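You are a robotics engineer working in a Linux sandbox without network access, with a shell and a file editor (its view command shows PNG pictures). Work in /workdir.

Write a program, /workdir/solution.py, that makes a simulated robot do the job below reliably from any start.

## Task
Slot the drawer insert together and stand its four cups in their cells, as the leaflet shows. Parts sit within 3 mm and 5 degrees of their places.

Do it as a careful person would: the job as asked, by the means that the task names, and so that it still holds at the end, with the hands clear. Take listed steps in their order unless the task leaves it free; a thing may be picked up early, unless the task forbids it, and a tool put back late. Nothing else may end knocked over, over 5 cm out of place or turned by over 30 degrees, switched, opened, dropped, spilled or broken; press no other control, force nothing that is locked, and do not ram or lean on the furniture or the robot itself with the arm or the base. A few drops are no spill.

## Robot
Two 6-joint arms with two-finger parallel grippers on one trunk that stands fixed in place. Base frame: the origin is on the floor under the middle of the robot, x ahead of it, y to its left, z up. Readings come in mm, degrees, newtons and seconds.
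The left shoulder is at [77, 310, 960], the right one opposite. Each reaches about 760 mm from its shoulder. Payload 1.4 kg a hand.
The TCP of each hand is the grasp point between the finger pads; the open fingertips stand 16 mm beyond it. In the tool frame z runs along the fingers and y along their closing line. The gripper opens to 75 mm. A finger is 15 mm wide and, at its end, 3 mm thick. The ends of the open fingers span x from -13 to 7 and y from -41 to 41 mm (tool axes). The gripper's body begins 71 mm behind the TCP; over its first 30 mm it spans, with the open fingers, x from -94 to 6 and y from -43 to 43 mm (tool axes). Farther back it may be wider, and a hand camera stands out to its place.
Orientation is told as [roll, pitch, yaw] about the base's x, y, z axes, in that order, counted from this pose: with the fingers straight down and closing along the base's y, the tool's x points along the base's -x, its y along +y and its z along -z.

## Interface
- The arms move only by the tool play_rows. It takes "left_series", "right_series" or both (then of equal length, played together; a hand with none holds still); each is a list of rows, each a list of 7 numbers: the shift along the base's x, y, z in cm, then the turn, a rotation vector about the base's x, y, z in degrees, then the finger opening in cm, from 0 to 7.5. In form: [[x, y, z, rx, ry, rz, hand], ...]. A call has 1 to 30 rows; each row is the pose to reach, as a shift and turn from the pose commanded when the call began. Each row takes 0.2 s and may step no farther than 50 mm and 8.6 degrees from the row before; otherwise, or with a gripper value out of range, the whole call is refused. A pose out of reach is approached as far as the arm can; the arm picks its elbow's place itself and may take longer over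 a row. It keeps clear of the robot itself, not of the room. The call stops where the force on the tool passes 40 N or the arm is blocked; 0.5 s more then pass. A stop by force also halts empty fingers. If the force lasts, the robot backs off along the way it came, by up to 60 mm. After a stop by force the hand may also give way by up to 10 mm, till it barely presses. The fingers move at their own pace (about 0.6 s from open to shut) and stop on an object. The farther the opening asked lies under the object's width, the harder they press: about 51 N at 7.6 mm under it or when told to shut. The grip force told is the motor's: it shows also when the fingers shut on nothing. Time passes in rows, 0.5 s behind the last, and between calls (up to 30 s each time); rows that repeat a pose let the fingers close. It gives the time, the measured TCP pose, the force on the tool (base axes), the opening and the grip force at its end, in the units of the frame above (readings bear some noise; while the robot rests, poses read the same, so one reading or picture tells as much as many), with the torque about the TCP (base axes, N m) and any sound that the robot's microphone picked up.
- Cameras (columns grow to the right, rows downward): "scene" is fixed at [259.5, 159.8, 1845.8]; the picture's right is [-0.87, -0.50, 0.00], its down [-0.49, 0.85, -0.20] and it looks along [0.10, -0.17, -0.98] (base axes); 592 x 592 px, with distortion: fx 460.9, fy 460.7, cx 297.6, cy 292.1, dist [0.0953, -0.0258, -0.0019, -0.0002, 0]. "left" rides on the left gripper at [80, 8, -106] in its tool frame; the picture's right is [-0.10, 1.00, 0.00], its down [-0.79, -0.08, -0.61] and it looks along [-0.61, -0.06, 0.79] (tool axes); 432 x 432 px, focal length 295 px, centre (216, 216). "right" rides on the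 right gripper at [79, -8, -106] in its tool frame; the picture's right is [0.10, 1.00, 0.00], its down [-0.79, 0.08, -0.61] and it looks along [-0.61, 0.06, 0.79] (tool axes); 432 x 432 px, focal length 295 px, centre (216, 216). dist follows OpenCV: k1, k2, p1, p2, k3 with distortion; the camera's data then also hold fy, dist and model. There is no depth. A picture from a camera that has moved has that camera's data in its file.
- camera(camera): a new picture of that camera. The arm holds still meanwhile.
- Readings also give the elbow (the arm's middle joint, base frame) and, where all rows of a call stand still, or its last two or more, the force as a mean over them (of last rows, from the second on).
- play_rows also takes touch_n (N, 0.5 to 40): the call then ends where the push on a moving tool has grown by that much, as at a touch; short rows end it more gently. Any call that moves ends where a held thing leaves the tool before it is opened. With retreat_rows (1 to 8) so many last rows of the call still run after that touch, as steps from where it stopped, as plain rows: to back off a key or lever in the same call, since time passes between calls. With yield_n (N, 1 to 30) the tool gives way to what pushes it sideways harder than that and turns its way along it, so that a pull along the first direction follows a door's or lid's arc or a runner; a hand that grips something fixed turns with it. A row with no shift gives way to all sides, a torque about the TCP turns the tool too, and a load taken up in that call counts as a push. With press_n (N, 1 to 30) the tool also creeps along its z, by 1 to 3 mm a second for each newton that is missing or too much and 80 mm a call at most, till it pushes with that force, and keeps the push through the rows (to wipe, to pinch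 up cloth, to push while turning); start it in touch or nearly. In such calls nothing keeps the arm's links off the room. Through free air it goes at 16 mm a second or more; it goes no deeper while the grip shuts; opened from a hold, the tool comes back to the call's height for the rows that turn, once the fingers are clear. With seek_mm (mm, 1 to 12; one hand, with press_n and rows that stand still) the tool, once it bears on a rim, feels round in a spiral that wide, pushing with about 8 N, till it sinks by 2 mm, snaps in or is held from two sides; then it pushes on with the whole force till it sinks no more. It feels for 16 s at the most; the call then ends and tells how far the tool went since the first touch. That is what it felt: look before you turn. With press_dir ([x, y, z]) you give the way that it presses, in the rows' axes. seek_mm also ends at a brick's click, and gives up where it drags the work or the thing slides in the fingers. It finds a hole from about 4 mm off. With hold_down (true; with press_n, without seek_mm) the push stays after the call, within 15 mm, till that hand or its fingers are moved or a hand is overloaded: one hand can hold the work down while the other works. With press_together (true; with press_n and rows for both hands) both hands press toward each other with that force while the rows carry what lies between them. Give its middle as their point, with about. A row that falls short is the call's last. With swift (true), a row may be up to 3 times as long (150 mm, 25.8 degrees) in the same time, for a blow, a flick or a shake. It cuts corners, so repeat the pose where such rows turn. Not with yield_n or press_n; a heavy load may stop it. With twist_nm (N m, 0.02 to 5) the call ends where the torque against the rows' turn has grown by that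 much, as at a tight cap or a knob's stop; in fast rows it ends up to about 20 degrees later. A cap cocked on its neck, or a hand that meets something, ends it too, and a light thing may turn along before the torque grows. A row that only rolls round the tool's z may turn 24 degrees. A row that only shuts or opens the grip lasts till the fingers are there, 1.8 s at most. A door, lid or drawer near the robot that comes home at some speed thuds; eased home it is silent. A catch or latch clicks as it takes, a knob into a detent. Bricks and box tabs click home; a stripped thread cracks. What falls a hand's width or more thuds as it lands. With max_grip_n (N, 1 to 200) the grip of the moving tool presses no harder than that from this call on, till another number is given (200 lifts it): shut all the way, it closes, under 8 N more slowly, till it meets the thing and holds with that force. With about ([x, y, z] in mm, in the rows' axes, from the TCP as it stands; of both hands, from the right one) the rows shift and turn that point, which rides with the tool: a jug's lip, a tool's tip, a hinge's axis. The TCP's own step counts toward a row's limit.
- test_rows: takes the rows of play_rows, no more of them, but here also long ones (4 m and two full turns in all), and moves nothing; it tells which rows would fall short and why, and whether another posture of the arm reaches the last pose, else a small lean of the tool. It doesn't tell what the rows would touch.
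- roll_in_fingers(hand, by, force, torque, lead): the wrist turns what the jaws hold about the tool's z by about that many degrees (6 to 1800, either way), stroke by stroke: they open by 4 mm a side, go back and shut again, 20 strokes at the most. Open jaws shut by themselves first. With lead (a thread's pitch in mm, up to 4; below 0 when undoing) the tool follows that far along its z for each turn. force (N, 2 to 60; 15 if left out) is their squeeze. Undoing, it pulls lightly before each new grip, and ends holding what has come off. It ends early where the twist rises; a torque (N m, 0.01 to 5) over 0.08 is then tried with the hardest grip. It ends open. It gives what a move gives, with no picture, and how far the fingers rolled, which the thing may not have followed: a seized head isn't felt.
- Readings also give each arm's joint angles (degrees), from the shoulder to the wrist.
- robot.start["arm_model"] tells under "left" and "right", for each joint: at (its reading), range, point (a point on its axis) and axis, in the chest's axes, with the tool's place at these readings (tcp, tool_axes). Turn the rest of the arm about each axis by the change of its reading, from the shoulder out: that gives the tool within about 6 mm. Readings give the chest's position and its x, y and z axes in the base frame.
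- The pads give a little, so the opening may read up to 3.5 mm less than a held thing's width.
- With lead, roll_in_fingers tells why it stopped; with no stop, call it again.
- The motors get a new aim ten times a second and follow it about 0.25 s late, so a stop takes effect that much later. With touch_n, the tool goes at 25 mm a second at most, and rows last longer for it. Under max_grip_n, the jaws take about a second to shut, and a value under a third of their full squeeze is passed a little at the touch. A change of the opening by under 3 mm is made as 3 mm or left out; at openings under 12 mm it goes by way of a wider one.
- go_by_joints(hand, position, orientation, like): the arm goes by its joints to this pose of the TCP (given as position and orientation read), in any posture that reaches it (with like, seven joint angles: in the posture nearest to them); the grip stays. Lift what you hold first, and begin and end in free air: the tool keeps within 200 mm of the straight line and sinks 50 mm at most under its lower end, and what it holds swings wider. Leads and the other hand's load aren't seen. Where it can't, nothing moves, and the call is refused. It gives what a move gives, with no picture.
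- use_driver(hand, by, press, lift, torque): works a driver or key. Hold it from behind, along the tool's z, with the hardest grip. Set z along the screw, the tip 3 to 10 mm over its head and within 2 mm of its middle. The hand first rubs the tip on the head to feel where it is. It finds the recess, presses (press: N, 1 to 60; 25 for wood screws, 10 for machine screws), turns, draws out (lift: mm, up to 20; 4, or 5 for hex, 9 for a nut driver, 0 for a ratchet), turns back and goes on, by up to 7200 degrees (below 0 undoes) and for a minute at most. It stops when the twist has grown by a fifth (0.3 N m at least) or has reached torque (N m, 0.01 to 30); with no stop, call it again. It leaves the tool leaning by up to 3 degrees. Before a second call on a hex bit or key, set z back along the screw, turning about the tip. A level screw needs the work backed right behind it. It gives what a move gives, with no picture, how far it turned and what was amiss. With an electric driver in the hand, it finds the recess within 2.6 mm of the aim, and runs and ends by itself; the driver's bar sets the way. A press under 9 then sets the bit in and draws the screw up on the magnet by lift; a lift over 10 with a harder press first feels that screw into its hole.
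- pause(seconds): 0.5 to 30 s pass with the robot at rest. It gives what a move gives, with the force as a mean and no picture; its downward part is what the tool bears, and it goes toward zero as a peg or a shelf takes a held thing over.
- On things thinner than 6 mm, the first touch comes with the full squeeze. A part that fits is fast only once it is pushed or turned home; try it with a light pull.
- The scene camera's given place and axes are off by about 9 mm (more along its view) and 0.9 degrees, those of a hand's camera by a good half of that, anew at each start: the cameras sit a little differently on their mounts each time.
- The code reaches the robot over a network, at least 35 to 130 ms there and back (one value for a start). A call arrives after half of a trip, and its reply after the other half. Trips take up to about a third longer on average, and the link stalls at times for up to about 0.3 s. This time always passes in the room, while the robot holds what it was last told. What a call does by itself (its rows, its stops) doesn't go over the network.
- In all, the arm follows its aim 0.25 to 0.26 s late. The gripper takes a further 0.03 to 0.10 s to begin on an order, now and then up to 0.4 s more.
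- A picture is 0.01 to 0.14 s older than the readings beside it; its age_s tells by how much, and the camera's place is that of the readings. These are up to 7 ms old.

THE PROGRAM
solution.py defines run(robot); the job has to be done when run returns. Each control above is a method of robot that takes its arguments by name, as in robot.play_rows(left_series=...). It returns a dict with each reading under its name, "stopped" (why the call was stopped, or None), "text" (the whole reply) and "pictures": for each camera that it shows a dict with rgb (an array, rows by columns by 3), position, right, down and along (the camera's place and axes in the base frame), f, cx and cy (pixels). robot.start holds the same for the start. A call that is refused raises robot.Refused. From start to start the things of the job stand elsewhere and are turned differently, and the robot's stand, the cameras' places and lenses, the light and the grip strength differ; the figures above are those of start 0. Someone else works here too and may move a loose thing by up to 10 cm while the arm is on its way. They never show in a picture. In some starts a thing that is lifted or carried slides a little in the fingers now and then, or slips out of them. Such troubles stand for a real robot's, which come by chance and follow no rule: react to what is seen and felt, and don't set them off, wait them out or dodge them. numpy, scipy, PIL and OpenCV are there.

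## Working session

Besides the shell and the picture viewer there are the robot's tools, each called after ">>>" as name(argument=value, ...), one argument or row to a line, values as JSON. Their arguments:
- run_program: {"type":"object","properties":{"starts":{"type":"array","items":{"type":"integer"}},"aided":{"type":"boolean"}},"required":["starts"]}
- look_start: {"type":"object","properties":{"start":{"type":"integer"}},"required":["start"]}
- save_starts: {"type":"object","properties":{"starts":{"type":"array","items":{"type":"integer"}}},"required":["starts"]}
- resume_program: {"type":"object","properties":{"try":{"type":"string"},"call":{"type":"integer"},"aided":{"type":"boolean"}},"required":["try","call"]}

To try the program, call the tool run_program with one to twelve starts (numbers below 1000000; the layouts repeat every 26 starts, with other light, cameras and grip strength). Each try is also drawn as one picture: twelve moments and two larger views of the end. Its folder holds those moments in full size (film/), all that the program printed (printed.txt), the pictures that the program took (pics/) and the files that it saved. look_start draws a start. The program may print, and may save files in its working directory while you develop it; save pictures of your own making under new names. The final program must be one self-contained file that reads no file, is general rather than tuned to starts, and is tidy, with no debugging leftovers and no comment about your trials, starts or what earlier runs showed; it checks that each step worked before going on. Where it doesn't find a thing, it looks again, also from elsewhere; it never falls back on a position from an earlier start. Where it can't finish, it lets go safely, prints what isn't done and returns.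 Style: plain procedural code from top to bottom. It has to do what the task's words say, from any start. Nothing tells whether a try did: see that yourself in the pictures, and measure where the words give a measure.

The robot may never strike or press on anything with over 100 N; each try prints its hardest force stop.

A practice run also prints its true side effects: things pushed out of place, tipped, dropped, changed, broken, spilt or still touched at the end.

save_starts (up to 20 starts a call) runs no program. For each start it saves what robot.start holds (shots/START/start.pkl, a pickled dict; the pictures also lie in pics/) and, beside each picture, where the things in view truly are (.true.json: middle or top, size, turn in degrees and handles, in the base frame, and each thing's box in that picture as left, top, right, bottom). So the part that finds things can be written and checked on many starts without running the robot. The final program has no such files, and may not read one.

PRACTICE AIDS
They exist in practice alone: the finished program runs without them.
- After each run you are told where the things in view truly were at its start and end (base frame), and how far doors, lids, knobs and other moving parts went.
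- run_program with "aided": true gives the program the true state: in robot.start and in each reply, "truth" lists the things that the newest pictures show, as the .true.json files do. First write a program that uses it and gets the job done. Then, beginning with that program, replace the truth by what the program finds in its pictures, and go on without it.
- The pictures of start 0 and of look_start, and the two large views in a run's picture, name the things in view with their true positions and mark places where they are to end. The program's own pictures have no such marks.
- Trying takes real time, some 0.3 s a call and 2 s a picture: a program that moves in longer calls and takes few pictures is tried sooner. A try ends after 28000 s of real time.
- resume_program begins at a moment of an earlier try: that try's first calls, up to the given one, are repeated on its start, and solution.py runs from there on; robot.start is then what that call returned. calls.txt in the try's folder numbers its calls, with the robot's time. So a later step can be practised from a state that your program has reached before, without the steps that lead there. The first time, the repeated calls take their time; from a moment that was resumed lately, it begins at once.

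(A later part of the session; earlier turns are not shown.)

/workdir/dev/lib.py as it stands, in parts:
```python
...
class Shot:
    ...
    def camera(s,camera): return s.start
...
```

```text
truly, at the start (base frame, mm): insert frame middle [487.0, 22.0, 768.0], turned -91.0 degrees; short divider middle [525.0, 279.0, 765.0], turned 0.0 degrees; short divider middle [525.0, 211.0, 765.0], turned 0.0 degrees; long divider middle [525.0, 313.0, 765.0], turned 0.0 degrees; long divider middle [525.0, 245.0, 765.0], turned 0.0 degrees; long divider middle [525.0, 177.0, 765.0], turned 0.0 degrees; walnut rest bar middle [525.0, -160.0, 757.0], turned 0.0 degrees; teal insert cup middle [618.0, -288.0, 773.0], turned -14.0 degrees; white insert cup middle [385.0, -282.0, 773.0], turned 46.0 degrees; white insert cup middle [725.0, -274.0, 773.0], turned 121.0 degrees; teal insert cup middle [491.0, -262.0, 773.0], turned -96.0 degrees; brown mailer left front ear middle [397.0, -478.0, 741.0], turned to -0.0 degrees (shut 90.0, open 0.0); brown mailer front wall middle [396.0, -600.0, 741.0], turned to 0.0 degrees (shut 90.0, open 0.0); brown mailer left outer wall middle [490.0, -469.0, 741.0], turned to 0.0 degrees (shut 90.0, open 0.0); brown mailer left wall top middle [490.0, -433.0, 741.0], turned to 0.0 degrees (shut 90.0, open 0.0); brown mailer left inner wall middle [490.0, -398.0, 741.0], turned to 0.0 degrees (shut 90.0, open 0.0)
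truly, at the end (base frame, mm): insert frame middle [465.0, 9.0, 768.0], turned -90.0 degrees; short divider middle [480.0, 9.0, 771.0], turned -90.0 degrees; short divider middle [543.0, 9.0, 771.0], turned -90.0 degrees; long divider middle [465.0, 70.0, 771.0], turned 0.0 degrees; long divider middle [465.0, 9.0, 771.0], turned 0.0 degrees; long divider middle [465.0, -51.0, 771.0], turned 0.0 degrees; walnut rest bar middle [395.0, 10.0, 789.0], turned 90.0 degrees; teal insert cup middle [511.0, -81.0, 779.0], turned 0.0 degrees; white insert cup middle [573.0, -22.0, 779.0], turned 0.0 degrees; white insert cup middle [511.0, 39.0, 779.0], turned 90.0 degrees; teal insert cup middle [575.0, 99.0, 779.0], turned 0.0 degrees; brown mailer left front ear middle [397.0, -478.0, 741.0], turned to -0.0 degrees (shut 90.0, open 0.0); brown mailer front wall middle [396.0, -600.0, 741.0], turned to 0.0 degrees (shut 90.0, open 0.0); brown mailer left wall top middle [490.0, -433.0, 741.0], turned to 0.0 degrees (shut 90.0, open 0.0); brown mailer left outer wall middle [490.0, -469.0, 741.0], turned to 0.0 degrees (shut 90.0, open 0.0); brown mailer left inner wall middle [490.0, -398.0, 741.0], turned to 0.0 degrees (shut 90.0, open 0.0)
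truly, parts that move: brown mailer left front ear turns from 90 (shut) to 0 (open) degrees: -0 at the start, -0 to -0 on the way, -0 at the end; brown mailer front wall turns from 90 (shut) to 0 (open) degrees: 0 at the start, 0 to 0 on the way, 0 at the end; brown mailer left outer wall turns from 90 (shut) to 0 (open) degrees: 0 at the start, 0 to 0 on the way, 0 at the end; brown mailer left wall top turns from 90 (shut) to 0 (open) degrees: 0 at the start, 0 to 0 on the way, 0 at the end; brown mailer left inner wall turns from 90 (shut) to 0 (open) degrees: 0 at the start, 0 to 0 on the way, 0 at the end; brown mailer left back ear turns from 90 (shut) to 0 (open) degrees: 0 at the start, 0 to 0 on the way, 0 at the end; brown mailer left lid wing turns from 90 (shut) to 0 (open) degrees: 0 at the start, 0 to 0 on the way, 0 at the end
All dividers, the bar and the cups are in their places.

start 267: the program ran to its end; ended at 888 s after 552 calls; force stops 0; side effects: none; picture: runs/021_start267/film.png
truly, at the start (base frame, mm): insert frame middle [537.0, 116.0, 768.0], turned -87.0 degrees; short divider middle [525.0, 379.0, 765.0], turned 0.0 degrees; short divider middle [525.0, 311.0, 765.0], turned 0.0 degrees; long divider middle [525.0, 413.0, 765.0], turned 0.0 degrees; long divider middle [525.0, 345.0, 765.0], turned 0.0 degrees; long divider middle [525.0, 277.0, 765.0], turned 0.0 degrees; walnut rest bar middle [525.0, -60.0, 757.0], turned 0.0 degrees; teal insert cup middle [607.0, -145.0, 773.0], turned 89.0 degrees; white insert cup middle [436.0, -113.0, 773.0], turned -169.0 degrees; white insert cup middle [774.0, -144.0, 773.0], turned -102.0 degrees; teal insert cup middle [370.0, -258.0, 773.0], turned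 176.0 degrees; brown mailer left front ear middle [397.0, -378.0, 741.0], turned to -0.0 degrees (shut 90.0, open 0.0); brown mailer front wall middle [396.0, -500.0, 741.0], turned to 0.0 degrees (shut 90.0, open 0.0); brown mailer left outer wall middle [490.0, -369.0, 741.0], turned to 0.0 degrees (shut 90.0, open 0.0); brown mailer middle [490.0, -500.0, 741.0], turned -90.0 degrees; brown mailer right front ear middle [397.0, -622.0, 741.0], turned to -0.0 degrees (shut 90.0, open 0.0)
truly, at the end (base frame, mm): insert frame middle [514.0, 107.0, 768.0], turned -90.0 degrees; short divider middle [528.0, 107.0, 771.0], turned -90.0 degrees; short divider middle [591.0, 107.0, 771.0], turned -90.0 degrees; long divider middle [513.0, 168.0, 771.0], turned 0.0 degrees; long divider middle [513.0, 107.0, 771.0], turned 0.0 degrees; long divider middle [513.0, 47.0, 771.0], turned 0.0 degrees; walnut rest bar middle [443.0, 108.0, 789.0], turned 89.0 degrees; teal insert cup middle [558.0, 17.0, 779.0], turned 90.0 degrees; white insert cup middle [621.0, 76.0, 779.0], turned -90.0 degrees; white insert cup middle [560.0, 138.0, 779.0], turned -90.0 degrees; teal insert cup middle [624.0, 197.0, 779.0], turned -91.0 degrees; brown mailer front wall middle [396.0, -500.0, 741.0], turned to 0.0 degrees (shut 90.0, open 0.0); brown mailer left front ear middle [397.0, -378.0, 741.0], turned to -0.0 degrees (shut 90.0, open 0.0); brown mailer right front ear middle [397.0, -622.0, 741.0], turned to -0.0 degrees (shut 90.0, open 0.0); brown mailer middle [490.0, -500.0, 741.0], turned -90.0 degrees; brown mailer left outer wall middle [490.0, -369.0, 741.0], turned to 0.0 degrees (shut 90.0, open 0.0)
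truly, parts that move: brown mailer left front ear turns from 90 (shut) to 0 (open) degrees: -0 at the start, -0 to -0 on the way, -0 at the end; brown mailer front wall turns from 90 (shut) to 0 (open) degrees: 0 at the start, 0 to 0 on the way, 0 at the end; brown mailer left outer wall turns from 90 (shut) to 0 (open) degrees: 0 at the start, 0 to 0 on the way, 0 at the end; brown mailer right front ear turns from 90 (shut) to 0 (open) degrees: -0 at the start, -0 to -0 on the way, -0 at the end; brown mailer left inner wall turns from 90 (shut) to 0 (open) degrees: 0 at the start, 0 to 0 on the way, 0 at the end; brown mailer left wall top turns from 90 (shut) to 0 (open) degrees: 0 at the start, 0 to 0 on the way, 0 at the end; brown mailer left back ear turns from 90 (shut) to 0 (open) degrees: 0 at the start, 0 to 0 on the way, 0 at the end; brown mailer left lid wing turns from 90 (shut) to 0 (open) degrees: 0 at the start, 0 to 0 on the way, 0 at the end
All dividers, the bar and the cups are in their places.

start 268: the program ran to its end; ended at 831 s after 539 calls; force stops 0; side effects: none; picture: runs/021_start268/film.png
truly, at the start (base frame, mm): insert frame middle [510.0, 4.0, 768.0], turned -89.0 degrees; short divider middle [525.0, 279.0, 765.0], turned 0.0 degrees; short divider middle [525.0, 211.0, 765.0], turned 0.0 degrees; long divider middle [525.0, 313.0, 765.0], turned 0.0 degrees; long divider middle [525.0, 245.0, 765.0], turned 0.0 degrees; long divider middle [525.0, 177.0, 765.0], turned 0.0 degrees; walnut rest bar middle [525.0, -160.0, 757.0], turned 0.0 degrees; teal insert cup middle [782.0, -263.0, 773.0], turned 73.0 degrees; white insert cup middle [388.0, -226.0, 773.0], turned 58.0 degrees; white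 insert cup middle [614.0, -325.0, 773.0], turned 93.0 degrees; teal insert cup middle [507.0, -224.0, 773.0], turned -108.0 degrees; brown mailer left front ear middle [397.0, -478.0, 741.0], turned to -0.0 degrees (shut 90.0, open 0.0); brown mailer front wall middle [396.0, -600.0, 741.0], turned to 0.0 degrees (shut 90.0, open 0.0); brown mailer left outer wall middle [490.0, -469.0, 741.0], turned to 0.0 degrees (shut 90.0, open 0.0); brown mailer left wall top middle [490.0, -433.0, 741.0], turned to 0.0 degrees (shut 90.0, open 0.0); brown mailer left inner wall middle [490.0, -398.0, 741.0], turned to 0.0 degrees (shut 90.0, open 0.0)
truly, at the end (base frame, mm): insert frame middle [485.0, 8.0, 768.0], turned -90.0 degrees; short divider middle [500.0, 8.0, 771.0], turned -90.0 degrees; short divider middle [563.0, 8.0, 771.0], turned -90.0 degrees; long divider middle [485.0, 69.0, 771.0], turned 0.0 degrees; long divider middle [485.0, 8.0, 771.0], turned 0.0 degrees; long divider middle [485.0, -52.0, 771.0], turned 0.0 degrees; walnut rest bar middle [415.0, 8.0, 789.0], turned 90.0 degrees; teal insert cup middle [530.0, -83.0, 779.0], turned 90.0 degrees; white insert cup middle [594.0, -22.0, 779.0], turned 90.0 degrees; white insert cup middle [530.0, 38.0, 779.0], turned 90.0 degrees; teal insert cup middle [594.0, 98.0, 779.0], turned -90.0 degrees; brown mailer left front ear middle [397.0, -478.0, 741.0], turned to -0.0 degrees (shut 90.0, open 0.0); brown mailer front wall middle [396.0, -600.0, 741.0], turned to 0.0 degrees (shut 90.0, open 0.0); brown mailer left wall top middle [490.0, -433.0, 741.0], turned to 0.0 degrees (shut 90.0, open 0.0); brown mailer left outer wall middle [490.0, -469.0, 741.0], turned to 0.0 degrees (shut 90.0, open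 0.0); brown mailer left inner wall middle [490.0, -398.0, 741.0], turned to 0.0 degrees (shut 90.0, open 0.0)
truly, parts that move: brown mailer left front ear turns from 90 (shut) to 0 (open) degrees: -0 at the start, -0 to -0 on the way, -0 at the end; brown mailer front wall turns from 90 (shut) to 0 (open) degrees: 0 at the start, 0 to 0 on the way, 0 at the end; brown mailer left outer wall turns from 90 (shut) to 0 (open) degrees: 0 at the start, 0 to 0 on the way, 0 at the end; brown mailer left wall top turns from 90 (shut) to 0 (open) degrees: 0 at the start, 0 to 0 on the way, 0 at the end; brown mailer left inner wall turns from 90 (shut) to 0 (open) degrees: 0 at the start, 0 to 0 on the way, 0 at the end; brown mailer left back ear turns from 90 (shut) to 0 (open) degrees: 0 at the start, 0 to 0 on the way, 0 at the end; brown mailer left lid wing turns from 90 (shut) to 0 (open) degrees: 0 at the start, 0 to 0 on the way, 0 at the end; brown mailer tuck flap turns from 90 (shut) to 0 (open) degrees: -0 at the start, -0 to -0 on the way, -0 at the end
All dividers, the bar and the cups are in their places.

start 269: the program ran to its end; ended at 868 s after 564 calls; force stops 0; side effects: none; picture: runs/021_start269/film.png
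truly, at the start (base frame, mm): insert frame middle [496.0, -30.0, 768.0], turned -90.0 degrees; short divider middle [525.0, 229.0, 765.0], turned 0.0 degrees; short divider middle [525.0, 161.0, 765.0], turned 0.0 degrees; long divider middle [525.0, 263.0, 765.0], turned 0.0 degrees; long divider middle [525.0, 195.0, 765.0], turned 0.0 degrees; long divider middle [525.0, 127.0, 765.0], turned 0.0 degrees; walnut rest bar middle [525.0, -210.0, 757.0], turned 0.0 degrees; teal insert cup middle [602.0, -332.0, 773.0], turned -158.0 degrees; white insert cup middle [486.0, -362.0, 773.0], turned -164.0 degrees; white insert cup middle [377.0, -403.0, 773.0], turned 124.0 degrees; teal insert cup middle [471.0, -266.0, 773.0], turned -49.0 degrees; brown mailer left front ear middle [397.0, -528.0, 741.0], turned to -0.0 degrees (shut 90.0, open 0.0); brown mailer front wall middle [396.0, -650.0, 741.0], turned to 0.0 degrees (shut 90.0, open 0.0); brown mailer left wall top middle [490.0, -483.0, 741.0], turned to 0.0 degrees (shut 90.0, open 0.0); brown mailer left outer wall middle [490.0, -519.0, 741.0], turned to 0.0 degrees (shut 90.0, open 0.0); brown mailer left inner wall middle [490.0, -448.0, 741.0], turned to 0.0 degrees (shut 90.0, open 0.0)
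truly, at the end (base frame, mm): insert frame middle [473.0, -42.0, 768.0], turned -91.0 degrees; short divider middle [488.0, -42.0, 771.0], turned -91.0 degrees; short divider middle [551.0, -43.0, 771.0], turned -91.0 degrees; long divider middle [474.0, 19.0, 771.0], turned -1.0 degrees; long divider middle [473.0, -42.0, 771.0], turned -1.0 degrees; long divider middle [472.0, -102.0, 771.0], turned -1.0 degrees; walnut rest bar middle [404.0, -41.0, 789.0], turned 89.0 degrees; teal insert cup middle [518.0, -132.0, 779.0], turned 179.0 degrees; white insert cup middle [520.0, -12.0, 779.0], turned 180.0 degrees; white insert cup middle [582.0, -74.0, 779.0], turned 179.0 degrees; teal insert cup middle [585.0, 48.0, 779.0], turned -91.0 degrees; brown mailer left front ear middle [397.0, -528.0, 741.0], turned to -0.0 degrees (shut 90.0, open 0.0); brown mailer left inner wall middle [490.0, -448.0, 741.0], turned to 0.0 degrees (shut 90.0, open 0.0); brown mailer left wall top middle [490.0, -483.0, 741.0], turned to 0.0 degrees (shut 90.0, open 0.0); brown mailer left outer wall middle [490.0, -519.0, 741.0], turned to 0.0 degrees (shut 90.0, open 0.0); brown mailer front wall middle [396.0, -650.0, 741.0], turned to 0.0 degrees (shut 90.0, open 0.0)
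truly, parts that move: brown mailer left front ear turns from 90 (shut) to 0 (open) degrees: -0 at the start, -0 to -0 on the way, -0 at the end; brown mailer front wall turns from 90 (shut) to 0 (open) degrees: 0 at the start, 0 to 0 on the way, 0 at the end; brown mailer left wall top turns from 90 (shut) to 0 (open) degrees: 0 at the start, 0 to 0 on the way, 0 at the end; brown mailer left outer wall turns from 90 (shut) to 0 (open) degrees: 0 at the start, 0 to 0 on the way, 0 at the end; brown mailer left inner wall turns from 90 (shut) to 0 (open) degrees: 0 at the start, 0 to 0 on the way, 0 at the end; brown mailer left back ear turns from 90 (shut) to 0 (open) degrees: 0 at the start, 0 to 0 on the way, 0 at the end; brown mailer left lid wing turns from 90 (shut) to 0 (open) degrees: 0 at the start, 0 to 0 on the way, 0 at the end
All dividers, the bar and the cups are in their places.

start 270: the program ran to its end; ended at 921 s after 597 calls; force stops 0; side effects: none; picture: runs/021_start270/film.png
truly, at the start (base frame, mm): insert frame middle [526.0, 17.0, 768.0], turned -94.0 degrees; short divider middle [525.0, 279.0, 765.0], turned 0.0 degrees; short divider middle [525.0, 211.0, 765.0], turned 0.0 degrees; long divider middle [525.0, 313.0, 765.0], turned 0.0 degrees; long divider middle [525.0, 245.0, 765.0], turned 0.0 degrees; long divider middle [525.0, 177.0, 765.0], turned 0.0 degrees; walnut rest bar middle [525.0, -160.0, 757.0], turned 0.0 degrees; teal insert cup middle [453.0, -218.0, 773.0], turned -94.0 degrees; white insert cup middle [408.0, -305.0, 773.0], turned -80.0 degrees; white insert cup middle [579.0, -231.0, 773.0], turned -148.0 degrees; teal insert cup middle [753.0, -285.0, 773.0], turned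 -2.0 degrees; brown mailer left front ear middle [397.0, -478.0, 741.0], turned to -0.0 degrees (shut 90.0, open 0.0); brown mailer front wall middle [396.0, -600.0, 741.0], turned to 0.0 degrees (shut 90.0, open 0.0); brown mailer left outer wall middle [490.0, -469.0, 741.0], turned to 0.0 degrees (shut 90.0, open 0.0); brown mailer left wall top middle [490.0, -433.0, 741.0], turned to 0.0 degrees (shut 90.0, open 0.0); brown mailer left inner wall middle [490.0, -398.0, 741.0], turned to 0.0 degrees (shut 90.0, open 0.0)
truly, at the end (base frame, mm): insert frame middle [505.0, 5.0, 768.0], turned -91.0 degrees; short divider middle [520.0, 5.0, 771.0], turned -91.0 degrees; short divider middle [583.0, 3.0, 771.0], turned -91.0 degrees; long divider middle [506.0, 66.0, 771.0], turned -1.0 degrees; long divider middle [505.0, 5.0, 771.0], turned -1.0 degrees; long divider middle [504.0, -55.0, 771.0], turned -1.0 degrees; walnut rest bar middle [435.0, 7.0, 789.0], turned 89.0 degrees; teal insert cup middle [616.0, 93.0, 779.0], turned -2.0 degrees; white insert cup middle [614.0, -28.0, 779.0], turned -91.0 degrees; white insert cup middle [552.0, 34.0, 779.0], turned 179.0 degrees; teal insert cup middle [550.0, -86.0, 779.0], turned -2.0 degrees; brown mailer left front ear middle [397.0, -478.0, 741.0], turned to -0.0 degrees (shut 90.0, open 0.0); brown mailer front wall middle [396.0, -600.0, 741.0], turned to 0.0 degrees (shut 90.0, open 0.0); brown mailer left wall top middle [490.0, -433.0, 741.0], turned to 0.0 degrees (shut 90.0, open 0.0); brown mailer left outer wall middle [490.0, -469.0, 741.0], turned to 0.0 degrees (shut 90.0, open 0.0); brown mailer left inner wall middle [490.0, -398.0, 741.0], turned to 0.0 degrees (shut 90.0, open 0.0)
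truly, parts that move: brown mailer left front ear turns from 90 (shut) to 0 (open) degrees: -0 at the start, -0 to -0 on the way, -0 at the end; brown mailer front wall turns from 90 (shut) to 0 (open) degrees: 0 at the start, 0 to 0 on the way, 0 at the end; brown mailer left outer wall turns from 90 (shut) to 0 (open) degrees: 0 at the start, 0 to 0 on the way, 0 at the end; brown mailer left wall top turns from 90 (shut) to 0 (open) degrees: 0 at the start, 0 to 0 on the way, 0 at the end; brown mailer left inner wall turns from 90 (shut) to 0 (open) degrees: 0 at the start, 0 to 0 on the way, 0 at the end; brown mailer left back ear turns from 90 (shut) to 0 (open) degrees: 0 at the start, 0 to 0 on the way, 0 at the end; brown mailer left lid wing turns from 90 (shut) to 0 (open) degrees: 0 at the start, 0 to 0 on the way, 0 at the end
All dividers, the bar and the cups are in their places.

start 271: the program ran to its end; ended at 1045 s after 640 calls; force stops 0; side effects: none; picture: runs/021_start271/film.png
truly, at the start (base frame, mm): insert frame middle [539.0, -50.0, 768.0], turned 87.0 degrees; short divider middle [525.0, 229.0, 765.0], turned 0.0 degrees; short divider middle [525.0, 161.0, 765.0], turned 0.0 degrees; long divider middle [525.0, 263.0, 765.0], turned 0.0 degrees; long divider middle [525.0, 195.0, 765.0], turned 0.0 degrees; long divider middle [525.0, 127.0, 765.0], turned 0.0 degrees; walnut rest bar middle [525.0, -210.0, 757.0], turned 0.0 degrees; teal insert cup middle [385.0, -343.0, 773.0], turned -105.0 degrees; white insert cup middle [362.0, -242.0, 773.0], turned -4.0 degrees; white insert cup middle [766.0, -288.0, 773.0], turned 163.0 degrees; teal insert cup middle [582.0, -298.0, 773.0], turned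 -94.0 degrees; brown mailer left inner wall middle [490.0, -448.0, 741.0], turned to 0.0 degrees (shut 90.0, open 0.0); brown mailer left wall top middle [490.0, -483.0, 741.0], turned to 0.0 degrees (shut 90.0, open 0.0); brown mailer left front ear middle [397.0, -528.0, 741.0], turned to -0.0 degrees (shut 90.0, open 0.0); brown mailer left outer wall middle [490.0, -519.0, 741.0], turned to 0.0 degrees (shut 90.0, open 0.0)
truly, at the end (base frame, mm): insert frame middle [518.0, -41.0, 768.0], turned 90.0 degrees; short divider middle [503.0, -42.0, 771.0], turned -90.0 degrees; short divider middle [440.0, -42.0, 771.0], turned -90.0 degrees; long divider middle [518.0, -102.0, 771.0], turned -180.0 degrees; long divider middle [518.0, -41.0, 771.0], turned -180.0 degrees; long divider middle [518.0, 19.0, 771.0], turned -180.0 degrees; walnut rest bar middle [588.0, -41.0, 789.0], turned 90.0 degrees; teal insert cup middle [472.0, 48.0, 779.0], turned 0.0 degrees; white insert cup middle [473.0, -71.0, 779.0], turned 1.0 degrees; white insert cup middle [409.0, -13.0, 779.0], turned -90.0 degrees; teal insert cup middle [409.0, -134.0, 779.0], turned -90.0 degrees; brown mailer left front ear middle [397.0, -528.0, 741.0], turned to -0.0 degrees (shut 90.0, open 0.0); brown mailer left inner wall middle [490.0, -448.0, 741.0], turned to 0.0 degrees (shut 90.0, open 0.0); brown mailer left wall top middle [490.0, -483.0, 741.0], turned to 0.0 degrees (shut 90.0, open 0.0); brown mailer left outer wall middle [490.0, -519.0, 741.0], turned to 0.0 degrees (shut 90.0, open 0.0); brown mailer front wall middle [396.0, -650.0, 741.0], turned to 0.0 degrees (shut 90.0, open 0.0)
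truly, parts that move: brown mailer left inner wall turns from 90 (shut) to 0 (open) degrees: 0 at the start, 0 to 0 on the way, 0 at the end; brown mailer left wall top turns from 90 (shut) to 0 (open) degrees: 0 at the start, 0 to 0 on the way, 0 at the end; brown mailer left front ear turns from 90 (shut) to 0 (open) degrees: -0 at the start, -0 to -0 on the way, -0 at the end; brown mailer left outer wall turns from 90 (shut) to 0 (open) degrees: 0 at the start, 0 to 0 on the way, 0 at the end; brown mailer left back ear turns from 90 (shut) to 0 (open) degrees: 0 at the start, 0 to 0 on the way, 0 at the end; brown mailer front wall turns from 90 (shut) to 0 (open) degrees: 0 at the start, 0 to 0 on the way, 0 at the end; brown mailer left lid wing turns from 90 (shut) to 0 (open) degrees: 0 at the start, 0 to 0 on the way, 0 at the end; brown mailer back wall turns from 90 (shut) to 0 (open) degrees: -0 at the start, -0 to -0 on the way, -0 at the end
All dividers, the bar and the cups are in their places.
```

View /workdir/runs/021_start261/film.png

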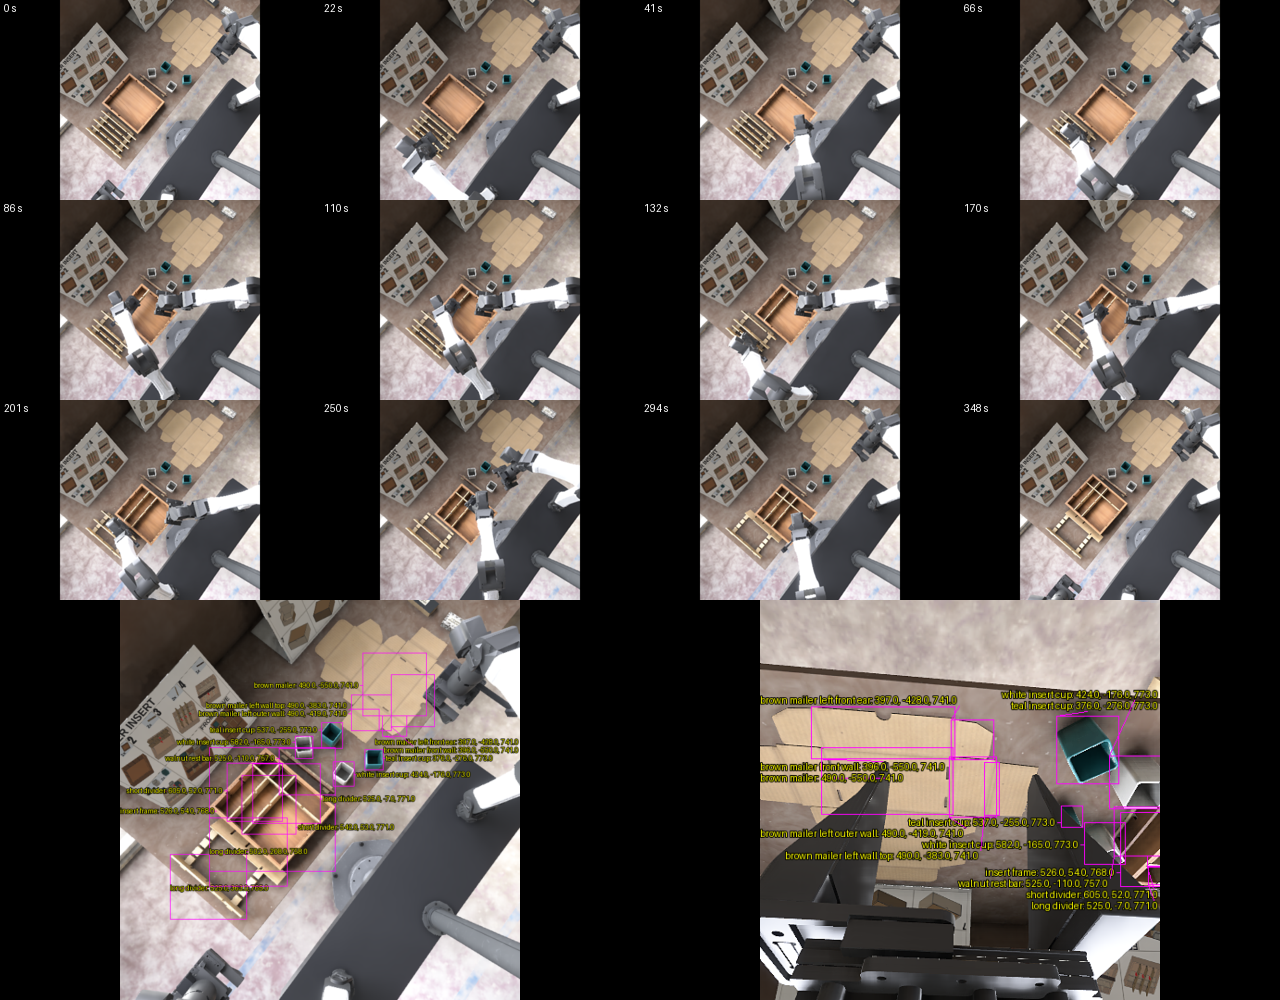

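```bash
cd /workdir/runs/021_start261 && ls; ls pics | tail -30 | tr '\n' ' '; echo; tail -62 calls.txt | cut -c1-260
```

```text
calls.txt
film
film.png
pics
printed.txt
solution.py
198_right.json 198_right.png 199_left.json 199_left.png 201_right.json 201_right.png 202_left.json 202_left.png 204_right.json 204_right.png 205_left.json 205_left.png 210_right.json 210_right.png 212_left.json 212_left.png 214_left.json 214_left.png 229_left.json 229_left.png 233_left.json 233_left.png 235_left.json 235_left.png 254_left.json 254_left.png 256_left.json 256_left.png 259_right.json 259_right.png 
164 236.8 s play_rows
165 236.8 s camera
166 237.2 s camera
167 239.5 s play_rows
168 239.5 s camera
169 239.9 s camera
170 242.2 s play_rows
171 242.2 s camera
172 242.6 s camera
173 245.1 s play_rows
174 245.1 s camera
175 245.5 s camera
176 247.7 s play_rows
177 250.2 s play_rows
178 252.2 s play_rows
179 252.2 s camera
180 256.4 s play_rows
181 256.5 s camera
182 258.9 s play_rows
183 258.9 s camera
184 261.1 s play_rows
185 262.3 s play_rows
186 263.6 s play_rows
187 264.7 s play_rows
188 267.3 s play_rows
189 269.7 s play_rows
190 272.7 s play_rows
191 274.7 s play_rows
192 276.7 s pause
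193 279.5 s play_rows
194 281.5 s play_rows
195 285.1 s play_rows
196 285.1 s camera
197 291.8 s play_rows
198 294.4 s play_rows
199 294.4 s camera
200 296.9 s play_rows
201 296.9 s camera
202 299.0 s play_rows
203 300.4 s play_rows
204 301.5 s play_rows
205 302.7 s play_rows
206 304.0 s play_rows
207 306.6 s play_rows
208 307.8 s play_rows
209 308.9 s play_rows
210 310.1 s play_rows
211 312.5 s play_rows
212 317.3 s play_rows
213 318.6 s play_rows
214 320.4 s play_rows
215 323.0 s play_rows
216 324.9 s play_rows
217 328.1 s play_rows
218 328.1 s camera
219 331.6 s play_rows
220 331.6 s camera
221 336.3 s play_rows
222 341.1 s play_rows
223 341.2 s camera
224 343.1 s play_rows
225 347.9 s play_rows
```

```bash
cd /workdir/runs/021_start261 && ls film; python3 - <<'EOF'
import cv2,numpy as np
ims=[cv2.resize(cv2.imread(f'pics/{n}.png'),(600,600)) for n in ('214_left','229_left','233_left','254_left')]
cv2.imwrite('/tmp/m.png',np.vstack([np.hstack(ims[:2]),np.hstack(ims[2:])]))
EOF
cat calls.txt | head -5; cat /workdir/dev/replay.py | head -60
```

```text
00_0s.png
01_22s.png
02_41s.png
03_66s.png
04_86s.png
05_110s.png
06_132s.png
07_170s.png
08_201s.png
09_250s.png
10_294s.png
11_348s.png
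1 0.1 s camera
2 0.2 s camera
3 0.4 s camera
4 5.0 s play_rows
5 5.1 s camera
"""replay.py run [solution]: rerun a try offline on its recorded replies, drawing the fits to /workdir/pics/r/"""
import sys,glob,pickle,cv2,os,shutil,importlib.util,numpy as np
class Done(BaseException): pass
def folder(k):
    a,_,b=str(k).partition('_'); return sorted(glob.glob(f'/workdir/runs/{int(a):03d}_start{b or "*"}'))[0]
class Replay:
    Refused=RuntimeError
    def __init__(s,d,upto=10**9):
        s.d=d; start,s.calls=pickle.load(open(d+'/calls.pkl','rb')); s.i=0; s.upto=upto; s.files=dict(zip([i for i,c in enumerate(s.calls,1) if c[2]['pictures']],[f for f in sorted(glob.glob(d+'/pics/*.png'),key=lambda f:int(os.path.basename(f).split('_')[0])) if '/000_' not in f])); s.start=s.fill(start,0)
    def fill(s,rep,i):
        rep=dict(rep); rep['pictures']={c:{**p,'rgb':cv2.imread(s.files[i] if i else f'{s.d}/pics/000_{c}.png')[...,::-1].copy()} for c,p in rep['pictures'].items()}; return rep
    def __getattr__(s,name):
        def call(**kw):
            if s.i>=min(len(s.calls),s.upto): raise Done()
            n,k,rep=s.calls[s.i]; s.i+=1
            if n!=name or k.get('camera')!=kw.get('camera'): print('diverged at',s.i,n,name); raise Done()
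            return s.fill(rep,s.i)
        return call
def module(path):
    spec=importlib.util.spec_from_file_location('sol',path); S=importlib.util.module_from_spec(spec); spec.loader.exec_module(S); return S
def replay(k,path=None,upto=10**9,draw=True):
    d=folder(k); S=module(path or d+'/solution.py'); S.DEV['draw']=draw; S.DEV['replay']=True
    try: S.run(Replay(d,upto))
    except Done: pass
    return S
def dump(S):
    shutil.rmtree('/workdir/pics/r',ignore_errors=True); os.makedirs('/workdir/pics/r')
    for j,(i,c,names,good,jpg) in enumerate(S.DEV['ims']):
        open(f'/workdir/pics/r/{i:03d}_{c}_{j}{"" if good else "_BAD"}.jpg','wb').write(jpg.tobytes())
if __name__=='__main__':
    S=replay(sys.argv[1],sys.argv[2] if len(sys.argv)>2 and sys.argv[2]!='-' else None,int(sys.argv[3]) if len(sys.argv)>3 else 10**9); dump(S)
    open('/workdir/pics/r/log.txt','w').write('\n'.join(S.DEV['log'])+'\n'); print(len(S.DEV['ims']),'fits')
```

View /tmp/m.png

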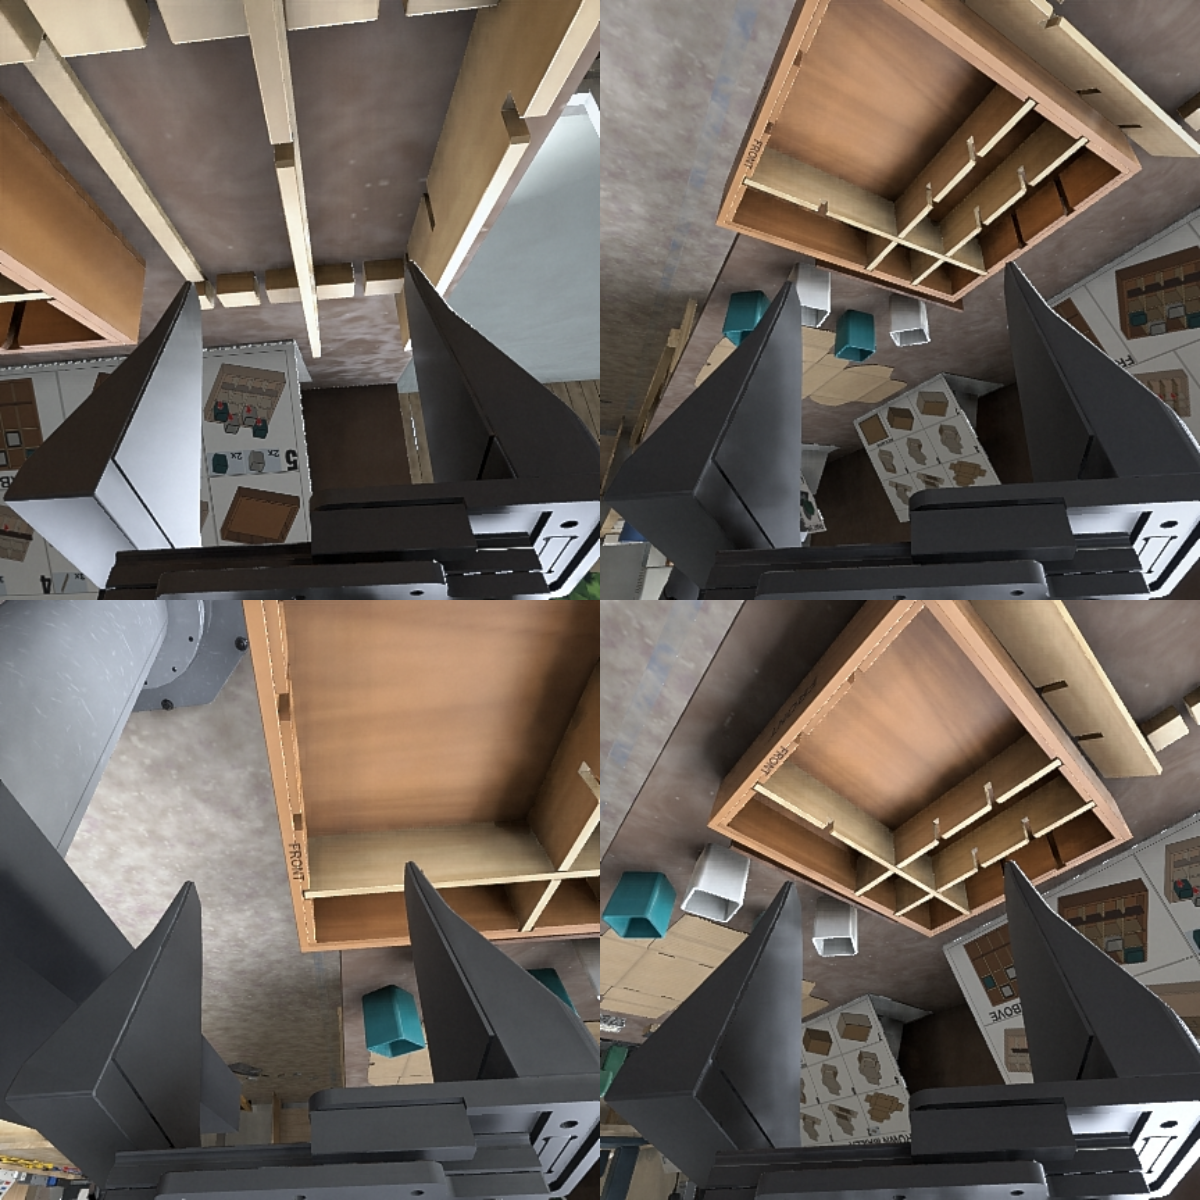

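```bash
cd /workdir && cat > solution.py <<'EOF'
def run(robot):
    print(robot.start["text"])
    print([t for t in (robot.start.get("truth") or []) if "long" in str(t)])
    for c in ("right", "scene", "left"):
        r = robot.camera(camera=c)
        t = r.get("truth")
        t = t["things"] if isinstance(t, dict) else t
        print(c, [(k["name"], k["centre"], k["yaw"], k["tilt"]) for k in t if "long" in k["name"] or "frame" in k["name"]])
EOF
```

```text
(no output)
```

>>> resume_program(
  try="021_start261",
  call=190,
  aided=true,
)

```text
start 261: the program ran to its end; ended at 273 s after 3 calls; force stops 0; side effects: insert long1 is still touched; picture: runs/022_start261/film.png
truly, at the start (base frame, mm): insert frame middle [545.0, 61.0, 768.0], turned -91.0 degrees; short divider middle [525.0, 329.0, 765.0], turned 0.0 degrees; short divider middle [525.0, 261.0, 765.0], turned 0.0 degrees; long divider middle [525.0, 363.0, 765.0], turned 0.0 degrees; long divider middle [525.0, 295.0, 765.0], turned 0.0 degrees; long divider middle [525.0, 227.0, 765.0], turned 0.0 degrees; walnut rest bar middle [525.0, -110.0, 757.0], turned 0.0 degrees; teal insert cup middle [376.0, -276.0, 773.0], turned 129.0 degrees; white insert cup middle [424.0, -176.0, 773.0], turned -85.0 degrees; white insert cup middle [582.0, -165.0, 773.0], turned -134.0 degrees; teal insert cup middle [537.0, -255.0, 773.0], turned 2.0 degrees; brown mailer left front ear middle [397.0, -428.0, 741.0], turned to -0.0 degrees (shut 90.0, open 0.0); brown mailer front wall middle [396.0, -550.0, 741.0], turned to 0.0 degrees (shut 90.0, open 0.0); brown mailer left outer wall middle [490.0, -419.0, 741.0], turned to 0.0 degrees (shut 90.0, open 0.0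); brown mailer left wall top middle [490.0, -383.0, 741.0], turned to 0.0 degrees (shut 90.0, open 0.0); brown mailer middle [490.0, -550.0, 741.0], turned -90.0 degrees
truly, at the end (base frame, mm): insert frame middle [437.0, 63.0, 768.0], turned -90.0 degrees; short divider middle [453.0, 63.0, 771.0], turned -90.0 degrees; short divider middle [516.0, 63.0, 771.0], turned -90.0 degrees; long divider middle [525.0, 363.0, 765.0], turned 0.0 degrees; long divider middle [521.0, 295.0, 870.0], turned 0.0 degrees; long divider middle [437.0, 2.0, 771.0], turned 0.0 degrees; walnut rest bar middle [525.0, -110.0, 757.0], turned 0.0 degrees; white insert cup middle [424.0, -176.0, 773.0], turned -85.0 degrees; white insert cup middle [582.0, -165.0, 773.0], turned -134.0 degrees; teal insert cup middle [537.0, -255.0, 773.0], turned 2.0 degrees; brown mailer left inner wall middle [490.0, -348.0, 741.0], turned to 0.0 degrees (shut 90.0, open 0.0); brown mailer left wall top middle [490.0, -383.0, 741.0], turned to 0.0 degrees (shut 90.0, open 0.0); brown mailer left outer wall middle [490.0, -419.0, 741.0], turned to 0.0 degrees (shut 90.0, open 0.0); brown mailer left back ear middle [583.0, -428.0, 741.0], turned to 0.0 degrees (shut 90.0, open 0.0); brown mailer front wall middle [396.0, -550.0, 741.0], turned to 0.0 degrees (shut 90.0, open 0.0); brown mailer middle [490.0, -550.0, 741.0], turned -90.0 degrees
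truly, parts that move: brown mailer left front ear turns from 90 (shut) to 0 (open) degrees: -0 at the start, -0 to -0 on the way, -0 at the end; brown mailer front wall turns from 90 (shut) to 0 (open) degrees: 0 at the start, 0 to 0 on the way, 0 at the end; brown mailer left outer wall turns from 90 (shut) to 0 (open) degrees: 0 at the start, 0 to 0 on the way, 0 at the end; brown mailer left wall top turns from 90 (shut) to 0 (open) degrees: 0 at the start, 0 to 0 on the way, 0 at the end; brown mailer left inner wall turns from 90 (shut) to 0 (open) degrees: 0 at the start, 0 to 0 on the way, 0 at the end; brown mailer left back ear turns from 90 (shut) to 0 (open) degrees: 0 at the start, 0 to 0 on the way, 0 at the end
time_s: 272.7
left_position: [487.1, 294.0, 889.1]
left_orientation: [-1.6, -29.3, -0.4]
left_ft_force: [-0.1, -0.3, -4.9]
left_mean force: [-0.45, -0.15, -3.91]
left_moment: [0.08, -0.03, 0.01]
left_finger_gap: 5.2
left_gripper_force: 52.1
left_joint angles: [0.1, 20.2, 0.0, 103.8, 26.6, 88.3, -0.3]
left_elbow: [171.0, 299.9, 1207.9]
right_position: [370.7, -197.2, 956.0]
right_orientation: [1.4, -34.8, 71.6]
right_ft_force: [2.2, -0.4, 1.0]
right_mean force: [2.32, -0.2, 0.5]
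right_moment: [-0.09, 0.08, -0.06]
right_finger_gap: 75.1
right_gripper_force: 0.0
right_joint angles: [8.8, 2.0, 0.0, 109.9, 51.9, 58.7, -58.6]
right_elbow: [89.1, -295.9, 1224.0]
left joints allow a turn about the tool's z of: [120.0, -120.0]
chest position: [0.3, 0.0, 960.0]
chest axes: [[1.0, 0.0, 0.0], [0.0, 1.0, 0.0], [0.0, 0.0, 1.0]]
[{'name': 'long divider', 'centre': [525.0, 363.0, 765.0], 'size': [284.0, 6.0, 50.0], 'yaw': 0.0, 'tilt': 0, 'foot_top_z': [740.0, 790.0]}, {'name': 'long divider', 'centre': [521.0, 295.0, 870.0], 'size': [284.0, 6.0, 50.0], 'yaw': 0.0, 'tilt': 1, 'foot_top_z': [843.0, 897.0]}, {'name': 'long divider', 'centre': [437.0, 2.0, 771.0], 'size': [284.0, 6.0, 50.0], 'yaw': 0.0, 'tilt': 0, 'foot_top_z': [746.0, 796.0]}]
right [('insert frame', [437.0, 63.0, 768.0], -90.0, 0), ('long divider', [525.0, 363.0, 765.0], 0.0, 0), ('long divider', [521.0, 295.0, 870.0], 0.0, 1), ('long divider', [437.0, 2.0, 771.0], 0.0, 0)]
scene [('insert frame', [437.0, 63.0, 768.0], -90.0, 0), ('long divider', [525.0, 363.0, 765.0], 0.0, 0), ('long divider', [521.0, 295.0, 870.0], 0.0, 1), ('long divider', [437.0, 2.0, 771.0], 0.0, 0)]
left [('insert frame', [437.0, 63.0, 768.0], -90.0, 0), ('long divider', [525.0, 363.0, 765.0], 0.0, 0), ('long divider', [521.0, 295.0, 870.0], 0.0, 1), ('long divider', [437.0, 2.0, 771.0], 0.0, 0)]
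```

>>> resume_program(
  try="021_start261",
  call=191,
  aided=true,
)

```text
start 261: the program ran to its end; ended at 276 s after 3 calls; force stops 0; side effects: insert long1 is still touched; picture: runs/023_start261/film.png
truly, at the start (base frame, mm): insert frame middle [545.0, 61.0, 768.0], turned -91.0 degrees; short divider middle [525.0, 329.0, 765.0], turned 0.0 degrees; short divider middle [525.0, 261.0, 765.0], turned 0.0 degrees; long divider middle [525.0, 363.0, 765.0], turned 0.0 degrees; long divider middle [525.0, 295.0, 765.0], turned 0.0 degrees; long divider middle [525.0, 227.0, 765.0], turned 0.0 degrees; walnut rest bar middle [525.0, -110.0, 757.0], turned 0.0 degrees; teal insert cup middle [376.0, -276.0, 773.0], turned 129.0 degrees; white insert cup middle [424.0, -176.0, 773.0], turned -85.0 degrees; white insert cup middle [582.0, -165.0, 773.0], turned -134.0 degrees; teal insert cup middle [537.0, -255.0, 773.0], turned 2.0 degrees; brown mailer left front ear middle [397.0, -428.0, 741.0], turned to -0.0 degrees (shut 90.0, open 0.0); brown mailer front wall middle [396.0, -550.0, 741.0], turned to 0.0 degrees (shut 90.0, open 0.0); brown mailer left outer wall middle [490.0, -419.0, 741.0], turned to 0.0 degrees (shut 90.0, open 0.0); brown mailer left wall top middle [490.0, -383.0, 741.0], turned to 0.0 degrees (shut 90.0, open 0.0); brown mailer middle [490.0, -550.0, 741.0], turned -90.0 degrees
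truly, at the end (base frame, mm): insert frame middle [437.0, 63.0, 768.0], turned -90.0 degrees; short divider middle [453.0, 63.0, 771.0], turned -90.0 degrees; short divider middle [516.0, 63.0, 771.0], turned -90.0 degrees; long divider middle [525.0, 363.0, 765.0], turned 0.0 degrees; long divider middle [438.0, 65.0, 861.0], turned 0.0 degrees; long divider middle [437.0, 2.0, 771.0], turned 0.0 degrees; walnut rest bar middle [525.0, -110.0, 757.0], turned 0.0 degrees; white insert cup middle [424.0, -176.0, 773.0], turned -85.0 degrees; white insert cup middle [582.0, -165.0, 773.0], turned -134.0 degrees; teal insert cup middle [537.0, -255.0, 773.0], turned 2.0 degrees; brown mailer left inner wall middle [490.0, -348.0, 741.0], turned to 0.0 degrees (shut 90.0, open 0.0); brown mailer left wall top middle [490.0, -383.0, 741.0], turned to 0.0 degrees (shut 90.0, open 0.0); brown mailer left outer wall middle [490.0, -419.0, 741.0], turned to 0.0 degrees (shut 90.0, open 0.0); brown mailer left back ear middle [583.0, -428.0, 741.0], turned to 0.0 degrees (shut 90.0, open 0.0); brown mailer front wall middle [396.0, -550.0, 741.0], turned to 0.0 degrees (shut 90.0, open 0.0); brown mailer middle [490.0, -550.0, 741.0], turned -90.0 degrees
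truly, parts that move: brown mailer left front ear turns from 90 (shut) to 0 (open) degrees: -0 at the start, -0 to -0 on the way, -0 at the end; brown mailer front wall turns from 90 (shut) to 0 (open) degrees: 0 at the start, 0 to 0 on the way, 0 at the end; brown mailer left outer wall turns from 90 (shut) to 0 (open) degrees: 0 at the start, 0 to 0 on the way, 0 at the end; brown mailer left wall top turns from 90 (shut) to 0 (open) degrees: 0 at the start, 0 to 0 on the way, 0 at the end; brown mailer left inner wall turns from 90 (shut) to 0 (open) degrees: 0 at the start, 0 to 0 on the way, 0 at the end; brown mailer left back ear turns from 90 (shut) to 0 (open) degrees: 0 at the start, 0 to 0 on the way, 0 at the end
time_s: 275.9
left_position: [399.3, 59.5, 877.1]
left_orientation: [-2.1, -27.7, -0.4]
left_ft_force: [0.7, 0.3, 0.7]
left_mean force: [0.23, 0.29, 1.61]
left_moment: [-0.03, 0.02, -0.06]
left_finger_gap: 5.2
left_gripper_force: 52.1
left_joint angles: [37.9, 21.6, 0.0, 103.8, 30.8, 104.7, 33.9]
left_elbow: [152.0, 227.9, 1204.9]
right_position: [370.7, -197.2, 956.0]
right_orientation: [1.4, -34.9, 71.6]
right_ft_force: [2.1, -0.4, 1.0]
right_mean force: [2.23, -0.18, 0.46]
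right_moment: [-0.09, 0.08, -0.06]
right_finger_gap: 75.1
right_gripper_force: 0.0
right_joint angles: [8.8, 2.0, 0.0, 109.9, 51.9, 58.7, -58.7]
right_elbow: [89.1, -295.9, 1224.0]
left joints allow a turn about the tool's z of: [160.0, -80.0]
chest position: [0.3, 0.0, 960.0]
chest axes: [[1.0, 0.0, 0.0], [0.0, 1.0, 0.0], [0.0, 0.0, 1.0]]
[{'name': 'long divider', 'centre': [525.0, 363.0, 765.0], 'size': [284.0, 6.0, 50.0], 'yaw': 0.0, 'tilt': 0, 'foot_top_z': [740.0, 790.0]}, {'name': 'long divider', 'centre': [438.0, 65.0, 861.0], 'size': [284.0, 6.0, 50.0], 'yaw': 0.0, 'tilt': 1, 'foot_top_z': [834.0, 888.0]}, {'name': 'long divider', 'centre': [437.0, 2.0, 771.0], 'size': [284.0, 6.0, 50.0], 'yaw': 0.0, 'tilt': 0, 'foot_top_z': [746.0, 796.0]}]
right [('insert frame', [437.0, 63.0, 768.0], -90.0, 0), ('long divider', [525.0, 363.0, 765.0], 0.0, 0), ('long divider', [438.0, 65.0, 861.0], 0.0, 1), ('long divider', [437.0, 2.0, 771.0], 0.0, 0)]
scene [('insert frame', [437.0, 63.0, 768.0], -90.0, 0), ('long divider', [525.0, 363.0, 765.0], 0.0, 0), ('long divider', [438.0, 65.0, 861.0], 0.0, 1), ('long divider', [437.0, 2.0, 771.0], 0.0, 0)]
left [('insert frame', [437.0, 63.0, 768.0], -90.0, 0), ('long divider', [525.0, 363.0, 765.0], 0.0, 0), ('long divider', [438.0, 65.0, 861.0], 0.0, 1), ('long divider', [437.0, 2.0, 771.0], 0.0, 0)]
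```

```bash
cd /workdir && cp /tmp/final_a.py solution.py; ls -d runs/*/ | wc -l; for r in 010 011 012 013 014 015 016 017 018 019 020 021; do echo -n "$r:$(ls -d runs/${r}_* 2>/dev/null | wc -l) "; done; echo; grep -H -i -E "slipped|left the tool" runs/*/log.txt | cut -c1-220; echo; grep -c pause runs/021*/calls.txt
```

```text
109
010:2 011:3 012:1 013:8 014:5 015:12 016:12 017:12 018:12 019:4 020:12 021:12 
runs/014_start60/log.txt:[179 263s] STOPPED stopped in row 6 (left hand): the held thing left the tool; the commanded pose is now the measured one []
runs/014_start60/log.txt:[179 263s] MISHAP the long 2 slipped out of the left hand
runs/014_start60/log.txt:    raise Mishap(f"the {name} slipped out of the {hand} hand")
runs/014_start60/log.txt:<run_path>.Mishap: the long 2 slipped out of the left hand
runs/014_start60/log.txt:    if "slipped" in str(mishap): park(); snap("scene"); raise SystemError  #DEV
runs/015_start119/log.txt:[392 539s] STOPPED stopped in row 6 (right hand): the held thing left the tool; the commanded pose is now the measured one []
runs/015_start119/log.txt:[392 539s] MISHAP the teal cup 1 slipped out of the right hand
runs/016_start147/log.txt:[194 287s] STOPPED stopped in row 7 (left hand): the held thing left the tool; the commanded pose is now the measured one []
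runs/016_start147/log.txt:[194 287s] MISHAP the long 2 slipped out of the left hand
runs/017_start168/log.txt:[43 77s] STOPPED stopped in row 6 (left hand): the held thing left the tool; the commanded pose is now the measured one []
runs/017_start168/log.txt:[43 77s] MISHAP the short 1 slipped out of the left hand

runs/021_start260/calls.txt:0
runs/021_start261/calls.txt:1
runs/021_start262/calls.txt:0
runs/021_start263/calls.txt:0
runs/021_start264/calls.txt:0
runs/021_start265/calls.txt:0
runs/021_start266/calls.txt:0
runs/021_start267/calls.txt:0
runs/021_start268/calls.txt:0
runs/021_start269/calls.txt:0
runs/021_start270/calls.txt:0
runs/021_start271/calls.txt:0
```

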